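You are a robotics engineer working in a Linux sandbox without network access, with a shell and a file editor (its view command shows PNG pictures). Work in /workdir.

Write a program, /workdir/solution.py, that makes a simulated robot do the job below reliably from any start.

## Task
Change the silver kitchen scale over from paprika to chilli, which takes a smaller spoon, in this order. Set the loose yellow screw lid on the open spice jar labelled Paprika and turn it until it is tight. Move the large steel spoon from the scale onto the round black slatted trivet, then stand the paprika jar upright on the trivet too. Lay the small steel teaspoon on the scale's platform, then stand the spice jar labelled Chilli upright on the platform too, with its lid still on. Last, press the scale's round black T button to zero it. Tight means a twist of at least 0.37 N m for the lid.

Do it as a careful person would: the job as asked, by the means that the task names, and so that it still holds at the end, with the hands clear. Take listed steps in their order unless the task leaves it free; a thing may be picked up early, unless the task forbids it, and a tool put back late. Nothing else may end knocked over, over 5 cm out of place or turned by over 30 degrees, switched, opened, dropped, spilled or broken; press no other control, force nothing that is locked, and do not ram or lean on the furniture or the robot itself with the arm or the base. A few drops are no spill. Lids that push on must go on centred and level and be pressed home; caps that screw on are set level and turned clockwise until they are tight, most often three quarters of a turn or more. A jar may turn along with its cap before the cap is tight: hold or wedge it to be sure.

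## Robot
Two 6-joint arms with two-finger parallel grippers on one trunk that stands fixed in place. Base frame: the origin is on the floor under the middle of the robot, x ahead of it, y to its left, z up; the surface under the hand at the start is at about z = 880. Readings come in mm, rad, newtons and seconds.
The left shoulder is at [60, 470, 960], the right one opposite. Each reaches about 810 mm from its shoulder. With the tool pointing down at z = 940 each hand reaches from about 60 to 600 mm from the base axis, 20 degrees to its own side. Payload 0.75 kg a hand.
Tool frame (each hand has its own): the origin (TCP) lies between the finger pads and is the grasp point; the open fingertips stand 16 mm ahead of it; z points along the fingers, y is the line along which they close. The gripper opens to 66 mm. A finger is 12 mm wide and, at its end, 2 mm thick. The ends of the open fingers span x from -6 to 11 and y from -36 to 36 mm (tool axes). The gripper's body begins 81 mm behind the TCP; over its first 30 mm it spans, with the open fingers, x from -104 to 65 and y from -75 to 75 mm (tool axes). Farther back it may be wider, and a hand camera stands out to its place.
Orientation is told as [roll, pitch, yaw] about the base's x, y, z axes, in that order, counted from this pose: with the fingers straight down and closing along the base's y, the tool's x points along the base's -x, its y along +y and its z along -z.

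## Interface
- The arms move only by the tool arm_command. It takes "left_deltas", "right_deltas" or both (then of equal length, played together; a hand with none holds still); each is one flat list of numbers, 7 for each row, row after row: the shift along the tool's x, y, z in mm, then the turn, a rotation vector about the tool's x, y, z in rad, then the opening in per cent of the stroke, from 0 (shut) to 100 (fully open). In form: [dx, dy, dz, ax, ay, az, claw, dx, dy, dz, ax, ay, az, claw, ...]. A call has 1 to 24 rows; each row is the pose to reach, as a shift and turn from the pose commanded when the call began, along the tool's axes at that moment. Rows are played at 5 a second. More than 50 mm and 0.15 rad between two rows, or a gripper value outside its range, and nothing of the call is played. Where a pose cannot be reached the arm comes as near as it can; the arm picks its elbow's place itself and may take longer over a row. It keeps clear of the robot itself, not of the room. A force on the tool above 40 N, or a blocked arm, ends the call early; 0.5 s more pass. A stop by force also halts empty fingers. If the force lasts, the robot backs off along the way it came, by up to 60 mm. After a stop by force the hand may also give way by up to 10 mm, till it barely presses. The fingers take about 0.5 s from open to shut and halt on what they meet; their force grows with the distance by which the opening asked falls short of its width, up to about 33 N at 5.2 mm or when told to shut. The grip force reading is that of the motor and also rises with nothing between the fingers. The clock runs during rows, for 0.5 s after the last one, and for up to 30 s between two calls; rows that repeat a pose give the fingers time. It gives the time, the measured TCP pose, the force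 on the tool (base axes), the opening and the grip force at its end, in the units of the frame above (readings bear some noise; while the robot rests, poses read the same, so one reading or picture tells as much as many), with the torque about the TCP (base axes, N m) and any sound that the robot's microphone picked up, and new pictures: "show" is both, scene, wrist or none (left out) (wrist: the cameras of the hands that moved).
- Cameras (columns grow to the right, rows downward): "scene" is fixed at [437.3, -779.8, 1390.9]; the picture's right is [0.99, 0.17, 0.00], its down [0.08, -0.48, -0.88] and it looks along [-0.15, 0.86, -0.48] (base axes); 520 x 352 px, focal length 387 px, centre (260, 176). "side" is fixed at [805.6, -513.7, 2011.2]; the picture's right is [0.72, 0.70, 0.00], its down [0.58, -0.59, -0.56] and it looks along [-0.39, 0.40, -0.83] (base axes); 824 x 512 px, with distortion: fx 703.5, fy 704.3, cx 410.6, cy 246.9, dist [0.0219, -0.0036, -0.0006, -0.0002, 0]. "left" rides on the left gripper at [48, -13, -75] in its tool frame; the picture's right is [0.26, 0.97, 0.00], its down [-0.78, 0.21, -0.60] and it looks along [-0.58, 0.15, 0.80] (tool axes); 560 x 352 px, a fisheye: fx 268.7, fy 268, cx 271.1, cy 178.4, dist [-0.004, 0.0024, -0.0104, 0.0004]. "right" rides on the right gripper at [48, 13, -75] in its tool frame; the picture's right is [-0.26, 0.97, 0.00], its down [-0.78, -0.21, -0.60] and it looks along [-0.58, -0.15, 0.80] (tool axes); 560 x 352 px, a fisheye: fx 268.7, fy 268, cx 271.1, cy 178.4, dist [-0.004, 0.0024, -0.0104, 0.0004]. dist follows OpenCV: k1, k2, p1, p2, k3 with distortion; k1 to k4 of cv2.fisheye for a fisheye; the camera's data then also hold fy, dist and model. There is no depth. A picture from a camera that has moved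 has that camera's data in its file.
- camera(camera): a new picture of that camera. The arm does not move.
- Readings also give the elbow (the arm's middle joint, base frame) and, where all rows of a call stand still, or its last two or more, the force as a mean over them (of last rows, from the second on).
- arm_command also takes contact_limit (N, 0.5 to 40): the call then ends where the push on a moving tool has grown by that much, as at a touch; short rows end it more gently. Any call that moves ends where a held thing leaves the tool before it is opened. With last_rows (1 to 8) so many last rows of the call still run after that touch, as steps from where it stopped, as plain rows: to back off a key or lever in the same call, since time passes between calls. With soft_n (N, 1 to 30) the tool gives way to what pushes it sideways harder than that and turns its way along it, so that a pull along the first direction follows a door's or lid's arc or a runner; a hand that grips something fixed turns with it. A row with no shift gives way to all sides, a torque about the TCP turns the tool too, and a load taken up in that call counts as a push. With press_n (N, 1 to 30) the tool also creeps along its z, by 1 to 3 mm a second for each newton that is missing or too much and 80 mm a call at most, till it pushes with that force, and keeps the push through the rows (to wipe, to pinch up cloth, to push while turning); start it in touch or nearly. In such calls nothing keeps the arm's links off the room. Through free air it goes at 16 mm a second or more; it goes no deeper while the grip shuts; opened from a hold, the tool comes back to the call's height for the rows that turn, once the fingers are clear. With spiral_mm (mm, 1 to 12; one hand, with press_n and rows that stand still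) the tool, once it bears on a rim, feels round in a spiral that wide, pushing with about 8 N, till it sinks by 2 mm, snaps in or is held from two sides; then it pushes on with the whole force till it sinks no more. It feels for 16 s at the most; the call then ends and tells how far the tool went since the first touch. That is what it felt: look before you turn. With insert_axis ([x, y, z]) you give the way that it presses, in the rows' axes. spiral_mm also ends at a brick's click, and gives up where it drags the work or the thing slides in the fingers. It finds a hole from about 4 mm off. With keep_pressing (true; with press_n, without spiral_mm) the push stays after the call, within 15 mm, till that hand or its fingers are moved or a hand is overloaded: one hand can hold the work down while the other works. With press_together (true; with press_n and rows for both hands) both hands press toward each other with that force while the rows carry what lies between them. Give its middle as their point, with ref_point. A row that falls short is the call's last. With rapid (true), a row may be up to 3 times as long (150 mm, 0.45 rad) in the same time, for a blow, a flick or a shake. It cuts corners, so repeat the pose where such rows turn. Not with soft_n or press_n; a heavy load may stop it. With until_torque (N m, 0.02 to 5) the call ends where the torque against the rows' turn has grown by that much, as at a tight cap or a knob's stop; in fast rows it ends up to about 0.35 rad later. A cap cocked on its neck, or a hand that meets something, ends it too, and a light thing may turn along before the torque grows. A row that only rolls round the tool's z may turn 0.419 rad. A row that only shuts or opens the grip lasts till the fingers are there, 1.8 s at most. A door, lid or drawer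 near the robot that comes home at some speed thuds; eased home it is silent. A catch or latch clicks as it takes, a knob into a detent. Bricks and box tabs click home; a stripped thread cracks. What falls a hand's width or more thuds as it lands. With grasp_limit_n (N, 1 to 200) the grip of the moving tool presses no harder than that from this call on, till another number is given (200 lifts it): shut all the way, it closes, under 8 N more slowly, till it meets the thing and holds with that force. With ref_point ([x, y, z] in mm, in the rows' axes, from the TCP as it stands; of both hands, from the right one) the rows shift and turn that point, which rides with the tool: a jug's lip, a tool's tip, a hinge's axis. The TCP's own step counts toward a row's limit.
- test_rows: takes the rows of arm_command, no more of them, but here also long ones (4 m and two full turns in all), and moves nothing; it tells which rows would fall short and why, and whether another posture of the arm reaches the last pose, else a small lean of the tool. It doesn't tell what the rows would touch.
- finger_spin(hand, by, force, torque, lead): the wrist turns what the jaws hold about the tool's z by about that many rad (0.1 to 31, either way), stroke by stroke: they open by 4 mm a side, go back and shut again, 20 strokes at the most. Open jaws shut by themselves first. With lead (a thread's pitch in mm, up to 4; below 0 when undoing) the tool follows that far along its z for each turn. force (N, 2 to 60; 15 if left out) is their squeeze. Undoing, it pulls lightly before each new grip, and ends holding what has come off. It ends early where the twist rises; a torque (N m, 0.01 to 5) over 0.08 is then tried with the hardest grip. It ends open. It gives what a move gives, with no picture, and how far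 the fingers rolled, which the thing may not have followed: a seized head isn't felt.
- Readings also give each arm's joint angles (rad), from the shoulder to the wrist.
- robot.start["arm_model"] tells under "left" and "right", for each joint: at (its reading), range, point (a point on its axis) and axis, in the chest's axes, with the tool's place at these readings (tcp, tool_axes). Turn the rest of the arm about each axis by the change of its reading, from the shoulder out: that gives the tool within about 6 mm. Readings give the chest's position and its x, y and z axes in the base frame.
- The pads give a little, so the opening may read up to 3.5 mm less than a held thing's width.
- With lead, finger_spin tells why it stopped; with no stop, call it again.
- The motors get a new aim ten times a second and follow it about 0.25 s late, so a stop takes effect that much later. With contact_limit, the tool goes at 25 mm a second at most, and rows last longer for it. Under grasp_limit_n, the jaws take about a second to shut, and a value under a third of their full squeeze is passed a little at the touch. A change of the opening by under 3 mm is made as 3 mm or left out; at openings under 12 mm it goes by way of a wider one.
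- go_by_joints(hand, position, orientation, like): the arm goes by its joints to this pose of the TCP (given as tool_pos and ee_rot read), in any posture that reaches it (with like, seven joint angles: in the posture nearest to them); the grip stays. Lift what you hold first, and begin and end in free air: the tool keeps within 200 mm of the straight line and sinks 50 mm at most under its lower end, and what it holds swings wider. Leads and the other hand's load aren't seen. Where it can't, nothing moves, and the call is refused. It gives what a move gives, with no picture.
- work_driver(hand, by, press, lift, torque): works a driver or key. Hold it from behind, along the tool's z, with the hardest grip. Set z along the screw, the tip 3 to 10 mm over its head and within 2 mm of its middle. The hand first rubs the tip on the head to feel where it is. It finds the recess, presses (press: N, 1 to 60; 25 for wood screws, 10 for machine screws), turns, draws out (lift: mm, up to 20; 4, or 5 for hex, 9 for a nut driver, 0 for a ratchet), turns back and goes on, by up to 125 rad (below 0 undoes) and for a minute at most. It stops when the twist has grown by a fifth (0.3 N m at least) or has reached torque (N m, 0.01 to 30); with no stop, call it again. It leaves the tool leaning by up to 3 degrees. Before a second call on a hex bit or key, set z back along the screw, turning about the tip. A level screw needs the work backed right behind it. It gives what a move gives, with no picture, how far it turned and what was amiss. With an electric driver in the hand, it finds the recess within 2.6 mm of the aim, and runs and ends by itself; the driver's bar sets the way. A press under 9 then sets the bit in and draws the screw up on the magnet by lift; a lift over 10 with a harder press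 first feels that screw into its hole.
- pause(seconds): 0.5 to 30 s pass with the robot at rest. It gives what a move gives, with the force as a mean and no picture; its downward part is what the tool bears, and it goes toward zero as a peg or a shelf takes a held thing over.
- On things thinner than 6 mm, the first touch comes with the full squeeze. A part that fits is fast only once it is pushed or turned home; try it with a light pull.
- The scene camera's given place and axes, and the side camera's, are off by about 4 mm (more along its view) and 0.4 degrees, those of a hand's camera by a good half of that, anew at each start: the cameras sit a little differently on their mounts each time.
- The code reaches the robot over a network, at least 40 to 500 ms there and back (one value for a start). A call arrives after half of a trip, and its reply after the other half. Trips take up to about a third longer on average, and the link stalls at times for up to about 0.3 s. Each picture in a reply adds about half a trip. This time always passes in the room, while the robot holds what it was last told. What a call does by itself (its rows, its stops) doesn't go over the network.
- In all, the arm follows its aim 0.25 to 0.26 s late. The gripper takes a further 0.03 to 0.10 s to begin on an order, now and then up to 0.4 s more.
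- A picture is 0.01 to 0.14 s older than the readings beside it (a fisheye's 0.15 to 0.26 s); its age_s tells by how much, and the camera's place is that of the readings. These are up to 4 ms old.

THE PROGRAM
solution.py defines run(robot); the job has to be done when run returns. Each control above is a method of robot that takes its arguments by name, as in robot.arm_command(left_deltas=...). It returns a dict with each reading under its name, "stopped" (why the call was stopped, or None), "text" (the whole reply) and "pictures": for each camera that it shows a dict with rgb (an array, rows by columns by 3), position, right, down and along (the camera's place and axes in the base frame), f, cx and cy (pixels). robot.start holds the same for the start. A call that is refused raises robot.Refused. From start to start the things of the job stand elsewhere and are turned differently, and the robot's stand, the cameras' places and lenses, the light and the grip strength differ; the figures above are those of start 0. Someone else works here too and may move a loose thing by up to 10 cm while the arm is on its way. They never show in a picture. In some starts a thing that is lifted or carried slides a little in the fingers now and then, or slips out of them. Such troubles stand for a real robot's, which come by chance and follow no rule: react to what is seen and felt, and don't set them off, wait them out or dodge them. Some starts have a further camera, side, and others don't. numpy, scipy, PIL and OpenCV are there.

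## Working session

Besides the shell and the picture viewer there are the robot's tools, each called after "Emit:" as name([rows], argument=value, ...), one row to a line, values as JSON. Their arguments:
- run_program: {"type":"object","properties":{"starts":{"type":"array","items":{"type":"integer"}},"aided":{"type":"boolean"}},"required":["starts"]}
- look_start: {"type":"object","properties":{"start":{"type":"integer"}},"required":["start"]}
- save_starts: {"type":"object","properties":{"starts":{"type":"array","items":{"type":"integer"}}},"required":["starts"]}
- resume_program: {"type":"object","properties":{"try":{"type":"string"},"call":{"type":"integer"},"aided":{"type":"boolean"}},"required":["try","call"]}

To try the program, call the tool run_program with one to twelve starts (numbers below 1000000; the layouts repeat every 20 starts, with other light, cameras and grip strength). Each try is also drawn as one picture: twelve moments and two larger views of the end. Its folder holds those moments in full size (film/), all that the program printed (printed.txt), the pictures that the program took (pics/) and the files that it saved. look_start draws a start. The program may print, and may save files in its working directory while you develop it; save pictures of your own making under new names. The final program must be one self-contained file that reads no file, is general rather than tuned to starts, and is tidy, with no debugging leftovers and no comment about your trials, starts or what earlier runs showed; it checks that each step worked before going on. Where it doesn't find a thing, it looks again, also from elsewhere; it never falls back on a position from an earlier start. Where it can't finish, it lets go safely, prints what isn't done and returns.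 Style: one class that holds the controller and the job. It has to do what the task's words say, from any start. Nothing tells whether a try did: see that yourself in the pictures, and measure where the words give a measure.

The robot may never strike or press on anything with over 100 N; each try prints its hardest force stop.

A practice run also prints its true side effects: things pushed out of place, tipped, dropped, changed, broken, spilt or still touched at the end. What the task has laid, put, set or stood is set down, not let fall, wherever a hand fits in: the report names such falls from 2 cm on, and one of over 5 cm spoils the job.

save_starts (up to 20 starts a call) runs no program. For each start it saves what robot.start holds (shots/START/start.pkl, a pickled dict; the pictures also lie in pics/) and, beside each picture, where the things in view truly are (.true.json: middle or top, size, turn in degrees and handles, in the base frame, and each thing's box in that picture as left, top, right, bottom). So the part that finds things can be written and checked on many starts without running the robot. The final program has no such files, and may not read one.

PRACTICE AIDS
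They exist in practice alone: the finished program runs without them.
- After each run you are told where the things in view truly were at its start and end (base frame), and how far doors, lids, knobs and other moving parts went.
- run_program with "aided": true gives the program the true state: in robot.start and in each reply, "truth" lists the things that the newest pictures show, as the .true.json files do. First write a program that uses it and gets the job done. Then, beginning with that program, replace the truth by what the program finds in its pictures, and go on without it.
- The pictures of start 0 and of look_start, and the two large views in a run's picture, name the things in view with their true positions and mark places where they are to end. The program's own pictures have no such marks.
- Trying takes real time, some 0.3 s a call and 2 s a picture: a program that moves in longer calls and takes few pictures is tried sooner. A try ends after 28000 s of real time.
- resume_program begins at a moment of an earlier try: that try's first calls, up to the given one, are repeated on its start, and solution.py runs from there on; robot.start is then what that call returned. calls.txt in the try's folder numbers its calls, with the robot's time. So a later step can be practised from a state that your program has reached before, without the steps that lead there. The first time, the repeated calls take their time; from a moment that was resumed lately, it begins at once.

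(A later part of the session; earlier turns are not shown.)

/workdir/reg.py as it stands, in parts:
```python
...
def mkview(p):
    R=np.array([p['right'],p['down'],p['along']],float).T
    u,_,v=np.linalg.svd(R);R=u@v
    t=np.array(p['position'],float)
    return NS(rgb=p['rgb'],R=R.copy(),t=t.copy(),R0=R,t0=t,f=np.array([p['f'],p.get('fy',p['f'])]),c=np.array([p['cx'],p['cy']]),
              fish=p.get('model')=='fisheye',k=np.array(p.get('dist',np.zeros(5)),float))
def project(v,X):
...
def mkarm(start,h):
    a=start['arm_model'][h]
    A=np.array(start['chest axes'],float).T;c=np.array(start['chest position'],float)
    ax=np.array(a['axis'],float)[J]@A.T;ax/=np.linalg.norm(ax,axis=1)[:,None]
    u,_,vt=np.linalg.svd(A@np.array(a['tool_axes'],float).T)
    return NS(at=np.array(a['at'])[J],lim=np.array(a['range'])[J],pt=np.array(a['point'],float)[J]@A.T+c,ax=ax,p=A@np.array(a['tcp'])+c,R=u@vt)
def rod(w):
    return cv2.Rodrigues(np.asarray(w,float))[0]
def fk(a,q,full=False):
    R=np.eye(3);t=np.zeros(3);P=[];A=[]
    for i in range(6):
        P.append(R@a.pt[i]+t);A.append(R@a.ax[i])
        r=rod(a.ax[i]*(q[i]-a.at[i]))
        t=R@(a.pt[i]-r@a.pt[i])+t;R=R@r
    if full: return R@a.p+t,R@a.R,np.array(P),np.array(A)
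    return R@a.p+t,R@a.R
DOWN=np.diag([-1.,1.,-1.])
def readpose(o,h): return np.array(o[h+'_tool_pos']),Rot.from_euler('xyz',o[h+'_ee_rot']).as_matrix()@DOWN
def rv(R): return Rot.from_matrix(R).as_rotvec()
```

Emit:
run_program(starts=[0,21])

```text
start 0: the program ran to its end; ended at 232 s after 247 calls; force stops 0; side effects: none; picture: runs/003_start0/film.png
truly, at the start (base frame, mm): spice jar middle [363.0, 129.0, 948.0], turned 0.0 degrees; spoon middle [412.0, 219.0, 907.0], turned -2.0 degrees; trivet middle [307.0, -252.0, 889.0], turned -4.0 degrees; teaspoon middle [252.0, 233.0, 887.0], turned 103.0 degrees; kitchen scale pan top [438.0, 150.0, 898.0], turned -90.0 degrees; spice jar middle [390.0, -106.0, 930.0], turned -40.0 degrees; kitchen scale tare button middle [334.0, 95.0, 899.0], slid to -0.0 (shut 0.0, open 2.0); lid middle [390.0, -106.0, 974.0], turned -40.0 degrees; lid middle [280.0, 20.0, 889.0], turned -90.0 degrees; kitchen scale middle [420.0, 150.0, 889.0], turned -90.0 degrees; steel stone dish middle [555.0, 390.0, 895.0], turned -90.0 degrees; cherry stone middle [567.0, 386.0, 887.0], turned -74.0 degrees; pitted cherry middle [664.0, -43.0, 916.0], turned 8.0 degrees; pitted cherry middle [665.0, -16.0, 916.0], turned 70.0 degrees; pitted cherry middle [670.0, -66.0, 916.0], turned 37.0 degrees; pitted cherry middle [682.0, 6.0, 916.0], turned -13.0 degrees
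truly, at the end (base frame, mm): spice jar middle [363.0, 129.0, 948.0], turned 0.0 degrees; spoon middle [412.0, 219.0, 907.0], turned -2.0 degrees; trivet middle [307.0, -252.0, 889.0], turned -4.0 degrees; teaspoon middle [252.0, 233.0, 887.0], turned 103.0 degrees; kitchen scale pan top [438.0, 150.0, 898.0], turned -90.0 degrees; spice jar middle [390.0, -106.0, 930.0], turned -40.0 degrees; kitchen scale tare button middle [334.0, 95.0, 899.0], slid to -0.0 (shut 0.0, open 2.0); lid middle [390.0, -106.0, 974.0], turned -40.0 degrees; lid middle [280.0, 20.0, 889.0], turned -90.0 degrees; kitchen scale middle [420.0, 150.0, 889.0], turned -90.0 degrees; steel stone dish middle [555.0, 390.0, 895.0], turned -90.0 degrees; cherry stone middle [567.0, 386.0, 887.0], turned -74.0 degrees; pitted cherry middle [664.0, -43.0, 916.0], turned 8.0 degrees; pitted cherry middle [665.0, -16.0, 916.0], turned 70.0 degrees; pitted cherry middle [670.0, -66.0, 916.0], turned 37.0 degrees; pitted cherry middle [682.0, 6.0, 916.0], turned -13.0 degrees
truly, parts that move: kitchen scale tare button slides from 0 (shut) to 2 (open) mm: -0 at the start, -0 to -0 on the way, -0 at the end

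start 21: the program ran to its end; ended at 235 s after 247 calls; force stops 0; side effects: none; picture: runs/003_start21/film.png
truly, at the start (base frame, mm): spice jar middle [365.0, 162.0, 948.0], turned -5.0 degrees; spoon middle [430.0, 250.0, 907.0], turned 0.0 degrees; trivet middle [324.0, -179.0, 889.0], turned 59.0 degrees; teaspoon middle [232.0, 216.0, 887.0], turned 63.0 degrees; kitchen scale pan top [438.0, 200.0, 898.0], turned -90.0 degrees; spice jar middle [376.0, 27.0, 930.0], turned -174.0 degrees; kitchen scale tare button middle [334.0, 145.0, 899.0], slid to -0.0 (shut 0.0, open 2.0); lid middle [376.0, 27.0, 974.0], turned -174.0 degrees; lid middle [280.0, 70.0, 889.0], turned -90.0 degrees; kitchen scale middle [420.0, 200.0, 889.0], turned -90.0 degrees; steel stone dish middle [555.0, 440.0, 895.0], turned -90.0 degrees; pitted cherry middle [664.0, 7.0, 916.0], turned 8.0 degrees; pitted cherry middle [670.0, -16.0, 916.0], turned 37.0 degrees; pitted cherry middle [665.0, 34.0, 916.0], turned 70.0 degrees; pitted cherry middle [687.0, 30.0, 916.0], turned -64.0 degrees; pitted cherry middle [682.0, 56.0, 916.0], turned -13.0 degrees
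truly, at the end (base frame, mm): spice jar middle [365.0, 162.0, 948.0], turned -5.0 degrees; spoon middle [430.0, 250.0, 907.0], turned 0.0 degrees; trivet middle [324.0, -179.0, 889.0], turned 59.0 degrees; teaspoon middle [232.0, 216.0, 887.0], turned 63.0 degrees; kitchen scale pan top [438.0, 200.0, 898.0], turned -90.0 degrees; spice jar middle [376.0, 27.0, 930.0], turned -174.0 degrees; kitchen scale tare button middle [334.0, 145.0, 899.0], slid to -0.0 (shut 0.0, open 2.0); lid middle [376.0, 27.0, 974.0], turned -174.0 degrees; kitchen scale middle [420.0, 200.0, 889.0], turned -90.0 degrees; lid middle [280.0, 70.0, 889.0], turned -90.0 degrees; steel stone dish middle [555.0, 440.0, 895.0], turned -90.0 degrees; pitted cherry middle [664.0, 7.0, 916.0], turned 8.0 degrees; pitted cherry middle [670.0, -16.0, 916.0], turned 37.0 degrees; pitted cherry middle [665.0, 34.0, 916.0], turned 70.0 degrees; pitted cherry middle [687.0, 30.0, 916.0], turned -64.0 degrees; pitted cherry middle [682.0, 56.0, 916.0], turned -13.0 degrees
truly, parts that move: kitchen scale tare button slides from 0 (shut) to 2 (open) mm: -0 at the start, -0 to -0 on the way, -0 at the end
```

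```bash
cd /workdir; cat >> reg.py <<'E'
def jac(a,q):
    p,R,P,A=fk(a,q,True)
    return p,R,np.vstack([np.cross(A,p-P).T,A.T])
def ik(a,p,R,q):
    q=np.array(q,float)
    for _ in range(30):
        p1,R1,Jm=jac(a,q)
        e=np.r_[p-p1,200*rv(R@R1.T)]
        if np.abs(e).max()<0.01: break
        Jm[3:]*=200
        dq=np.linalg.solve(Jm.T@Jm+4*np.eye(6),Jm.T@e)
        q+=dq*min(1,0.5/np.abs(dq).max())
    return q,np.abs(e).max()
E
cat > t2.py <<'E'
from reg import *
import pickle,sys
S,D=pickle.load(open(sys.argv[1],'rb'))
h='left';a=mkarm(S,h)
p,R=readpose(S,h);R=DOWN.copy();p=p+[0,0,0]
q=np.array(S[h+'_joint angles'])[J]
W,H=1500,220
im=np.full((H*6,W,3),255,np.uint8)
Q=[];C=[];T=[]
for d,o in D:
    p=p+R@np.array(d[:3]);R=R@rod(d[3:6])
    qm=np.array(o[h+'_joint angles'])[J]
    qc,_=ik(a,p,R,qm)
    _,_,Jm=jac(a,qm)
    tau=Jm.T@np.r_[np.array(o[h+'_ft_force'])/1000,o[h+'_moment']]
    Q.append(qm);C.append(qc);T.append(tau)
Q,C,T=map(np.array,(Q,C,T))
for j in range(6):
    y0=H*j+H//2
    cv2.line(im,(0,y0),(W,y0),(200,200,200))
    for k in (-2,-1,1,2): cv2.line(im,(0,y0+k*40),(W,y0+k*40),(235,235,235))
    ref=np.where(np.arange(len(Q))<122,C[1,j],C[123,j])
    for v,col in ((np.degrees(C[:,j]-ref)*40,(255,0,0)),(np.degrees(Q[:,j]-ref)*40,(0,0,255)),(np.degrees(Q[:,j]-C[:,j])*40,(0,160,0)),(T[:,j]*[20,10,20,100,100,200][j],(0,0,0))):
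        cv2.polylines(im,[np.c_[np.arange(len(v))*6,y0-np.clip(v,-109,109)].astype(np.int32)],False,col,1,cv2.LINE_AA)
    e=Q[:,j]-C[:,j]; A=np.c_[e,np.ones(len(e))];k=np.linalg.lstsq(A,T[:,j],rcond=None)[0]
    print(j,'off range deg',np.degrees(np.percentile(e,[2,50,98])),'tau range',np.percentile(T[:,j],[2,50,98]),'k',k,'res',np.std(A@k-T[:,j]).round(3))
cv2.imwrite('tmp/a.png',im)
E
python3 t2.py runs/003_start21/log.pkl;python3 t2.py runs/003_start0/log.pkl
```

```text
0 off range deg [-0.33  0.09  0.4 ] tau range [-0.6   0.03  0.58] k [58.08 -0.05] res 0.25
1 off range deg [-0.62  0.13  2.03] tau range [-2.38  0.25  2.56] k [-35.66   0.55] res 1.271
2 off range deg [-1.13 -0.23  0.43] tau range [-5.98  1.33  6.1 ] k [432.07   2.72] res 1.68
3 off range deg [-0.41 -0.04  0.31] tau range [-0.38  0.03  0.33] k [-5.75  0.01] res 0.174
4 off range deg [0.09 0.76 1.14] tau range [-3.94  0.65  3.47] k [-245.42    3.14] res 1.839
5 off range deg [-0.64  0.    0.45] tau range [-0.07 -0.    0.07] k [4.38 0.  ] res 0.031
0 off range deg [-0.45 -0.12  0.29] tau range [-0.55 -0.04  0.58] k [45.96  0.06] res 0.26
1 off range deg [-0.75  0.13  2.01] tau range [-2.27  0.12  2.64] k [-27.62   0.46] res 1.26
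2 off range deg [-1.06 -0.2   0.58] tau range [-5.95  0.29  5.93] k [396.73   1.9 ] res 2.3
3 off range deg [-0.26  0.23  0.55] tau range [-0.4  -0.01  0.35] k [-8.48  0.03] res 0.179
4 off range deg [0.1  0.61 1.19] tau range [-3.9   0.1   3.42] k [-246.91    2.64] res 1.836
5 off range deg [-0.9  -0.41  0.28] tau range [-0.08 -0.    0.08] k [4.23 0.03] res 0.038
```

View /workdir/tmp/a.png

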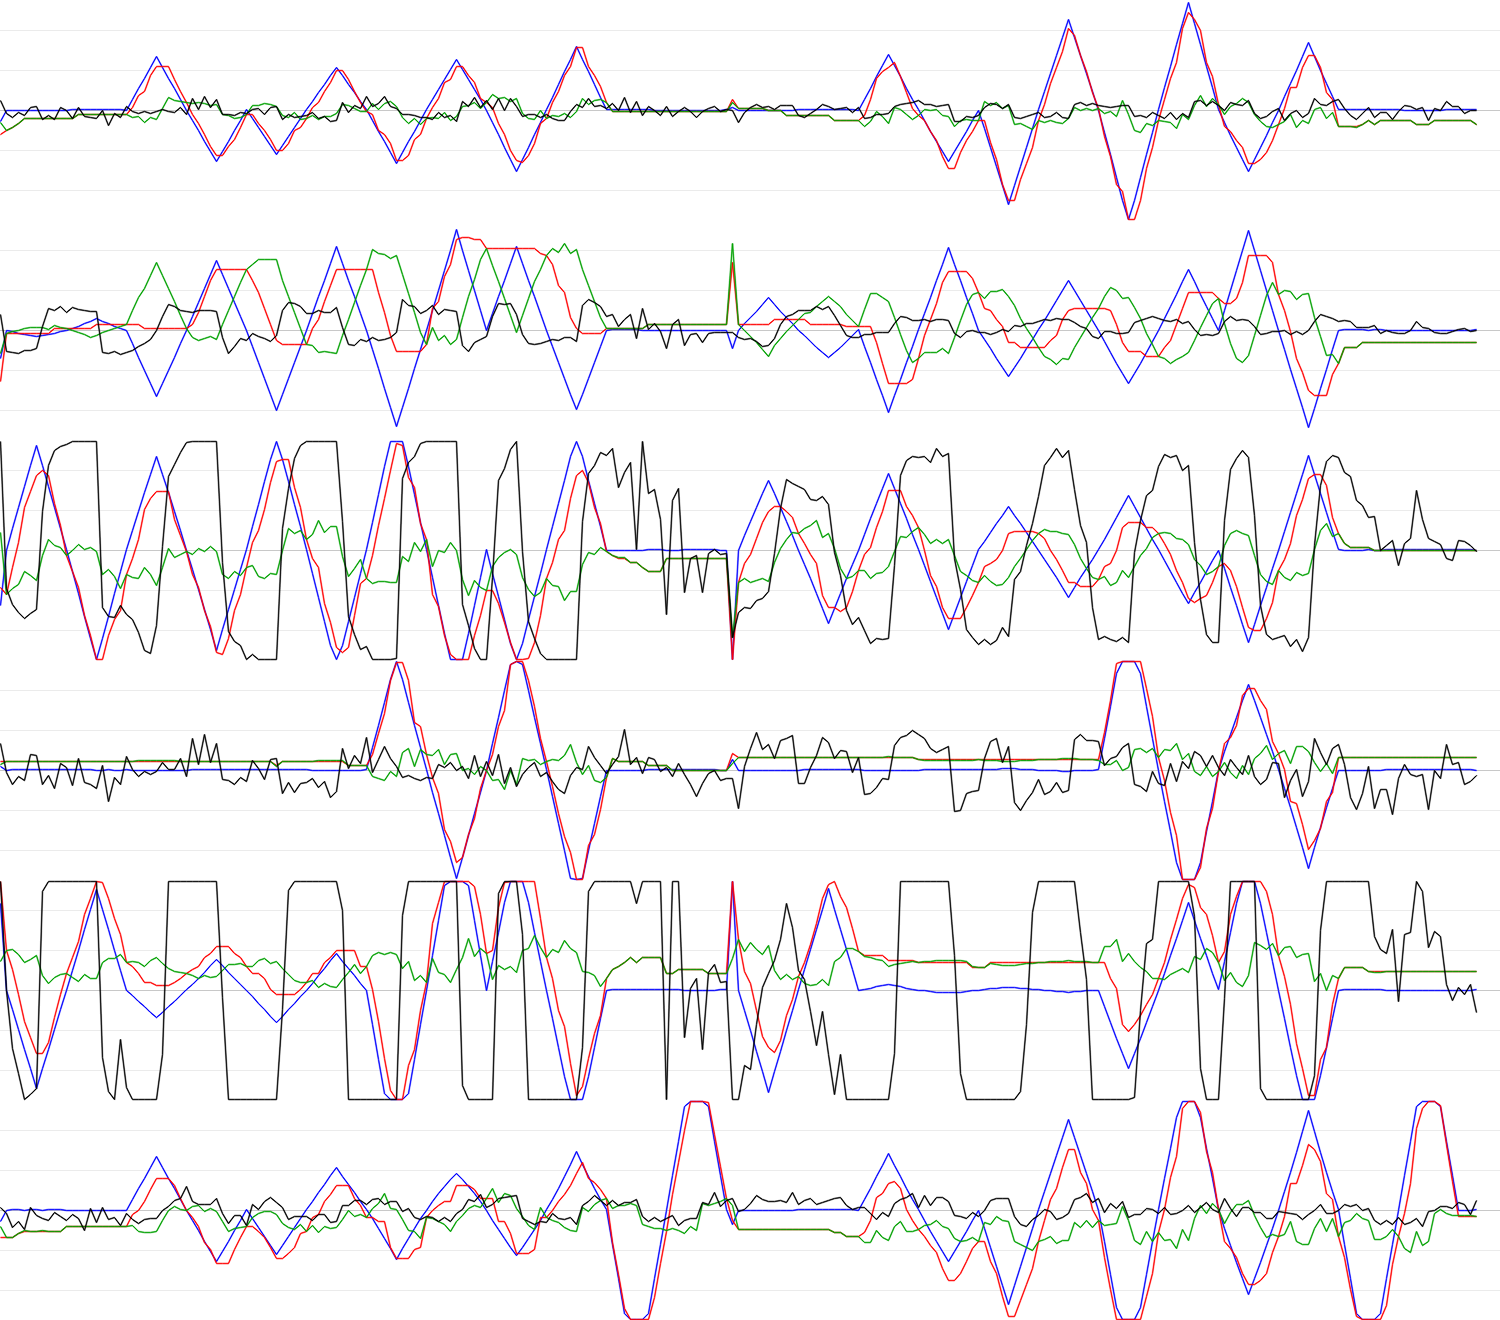

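```bash
cd /workdir; cat > t3.py <<'E'
from reg import *
import pickle
L=pickle.load(open('runs/002_start0/log.pkl','rb'))
out=[]
for h in ('left','right'):
    P=[o['pictures'][h]['rgb'] for t,o in L if h in o['pictures']]
    im=np.max(P,0)[:,:,::-1]
    im=(255*(im/255.)**0.5).astype(np.uint8)
    out.append(cv2.resize(im[60:352,60:500],None,fx=2,fy=2,interpolation=cv2.INTER_CUBIC))
cv2.imwrite('tmp/a.png',np.hstack(out))
for i in range(0,20,3):
    S=pickle.load(open(f'shots/{i}/start.pkl','rb'))
    for h in ('left','right'):
        v=mkview(S['pictures'][h]);p,R=readpose(S,h)
        print(i,h,R.T@(v.t-p),np.round(R.T@v.R,3).T.ravel()*100)
E
python3 t3.py
```

```text
0 left [ 47.8  -11.78 -74.25] [ 25.5  96.7  -0.  -77.6  20.5 -59.7 -57.7  15.2  80.3]
0 right [ 47.53  11.51 -74.98] [-25.8  96.6  -0.  -77.5 -20.7 -59.7 -57.7 -15.4  80.2]
3 left [ 47.17 -11.55 -74.25] [ 25.5  96.7   0.2 -77.6  20.5 -59.7 -57.8  15.1  80.2]
3 right [ 47.37  11.4  -75.01] [-25.6  96.7   0.1 -77.6 -20.5 -59.7 -57.7 -15.4  80.2]
6 left [ 46.77 -12.58 -74.17] [ 25.7  96.7   0.2 -77.5  20.7 -59.7 -57.7  15.2  80.2]
6 right [ 48.68  12.19 -75.16] [-25.7  96.7   0.  -77.5 -20.6 -59.8 -57.8 -15.4  80.2]
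9 left [ 47.02 -12.32 -74.18] [ 25.6  96.7   0.  -77.5  20.6 -59.7 -57.8  15.3  80.2]
9 right [ 48.67  12.2  -75.01] [-25.6  96.7   0.  -77.6 -20.5 -59.7 -57.7 -15.3  80.2]
12 left [ 48.32 -12.03 -74.32] [ 25.7  96.6  -0.  -77.6  20.6 -59.6 -57.6  15.3  80.3]
12 right [ 46.5   12.89 -75.04] [-25.5  96.7  -0.  -77.6 -20.5 -59.6 -57.7 -15.2  80.3]
15 left [ 48.44 -13.33 -74.03] [ 25.8  96.6   0.1 -77.5  20.7 -59.7 -57.7  15.3  80.2]
15 right [ 46.69  13.8  -74.75] [-25.5  96.7   0.1 -77.6 -20.4 -59.7 -57.7 -15.3  80.2]
18 left [ 48.   -12.   -74.31] [ 25.8  96.6   0.1 -77.6  20.7 -59.6 -57.6  15.3  80.3]
18 right [ 47.27  11.46 -75.09] [-25.5  96.7  -0.1 -77.7 -20.5 -59.6 -57.6 -15.1  80.3]
```

View /workdir/tmp/a.png

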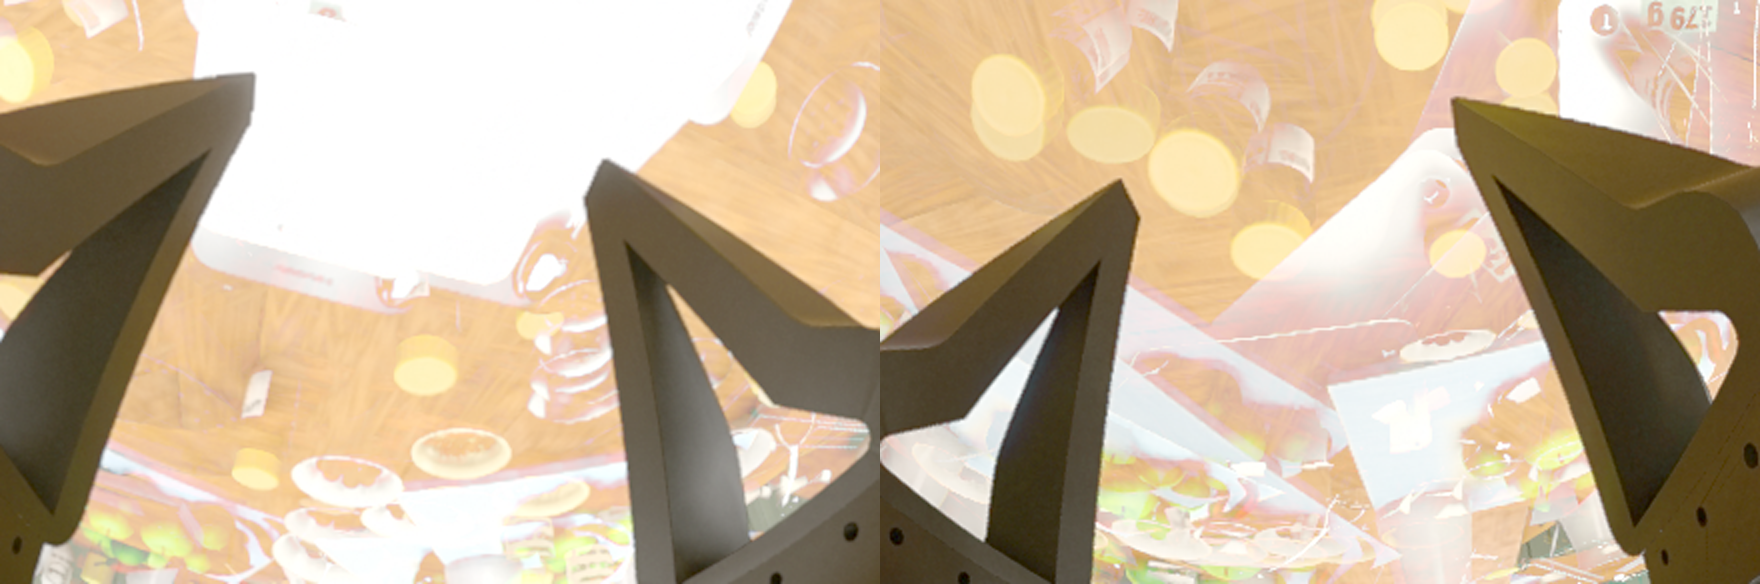

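```bash
cd /workdir; cat > t4.py <<'E'
from reg import *
import pickle
out=[]
for h,sg in (('left',-1),('right',1)):
    acc={-1:[],1:[]}
    for i in range(20):
        S=pickle.load(open(f'shots/{i}/start.pkl','rb'))
        v=mkview(S['pictures'][h]);p,R=readpose(S,h)
        v.R=R.T@v.R;v.t=np.array([47.6,12.6*sg,-74.6])
        for s in (-1,1):
            xs=np.arange(-40,40,.2);zs=np.arange(-50,30,.2)
            G=np.stack(np.broadcast_arrays(xs[None,:],33.*s,zs[:,None]),-1)
            u=project(v,G).astype(np.float32)
            acc[s].append(cv2.remap(v.rgb[...,0],u[...,0],u[...,1],cv2.INTER_LINEAR))
    for s in (-1,1):
        A=np.array(acc[s]);m=(A<75).mean(0)
        im=np.dstack([255*(1-m),255*(A.mean(0)/255)**.5,255*(A.mean(0)/255)**.5]).astype(np.uint8)
        for k in range(0,400,50): im[k,::4]=(0,0,255);im[::4,k]=(0,0,255)
        im[250,:]=(0,0,255);im[:,200]=(0,0,255)
        out.append(im)
cv2.imwrite('tmp/a.png',np.hstack(out))
E
python3 t4.py
```

```text
(no output)
```

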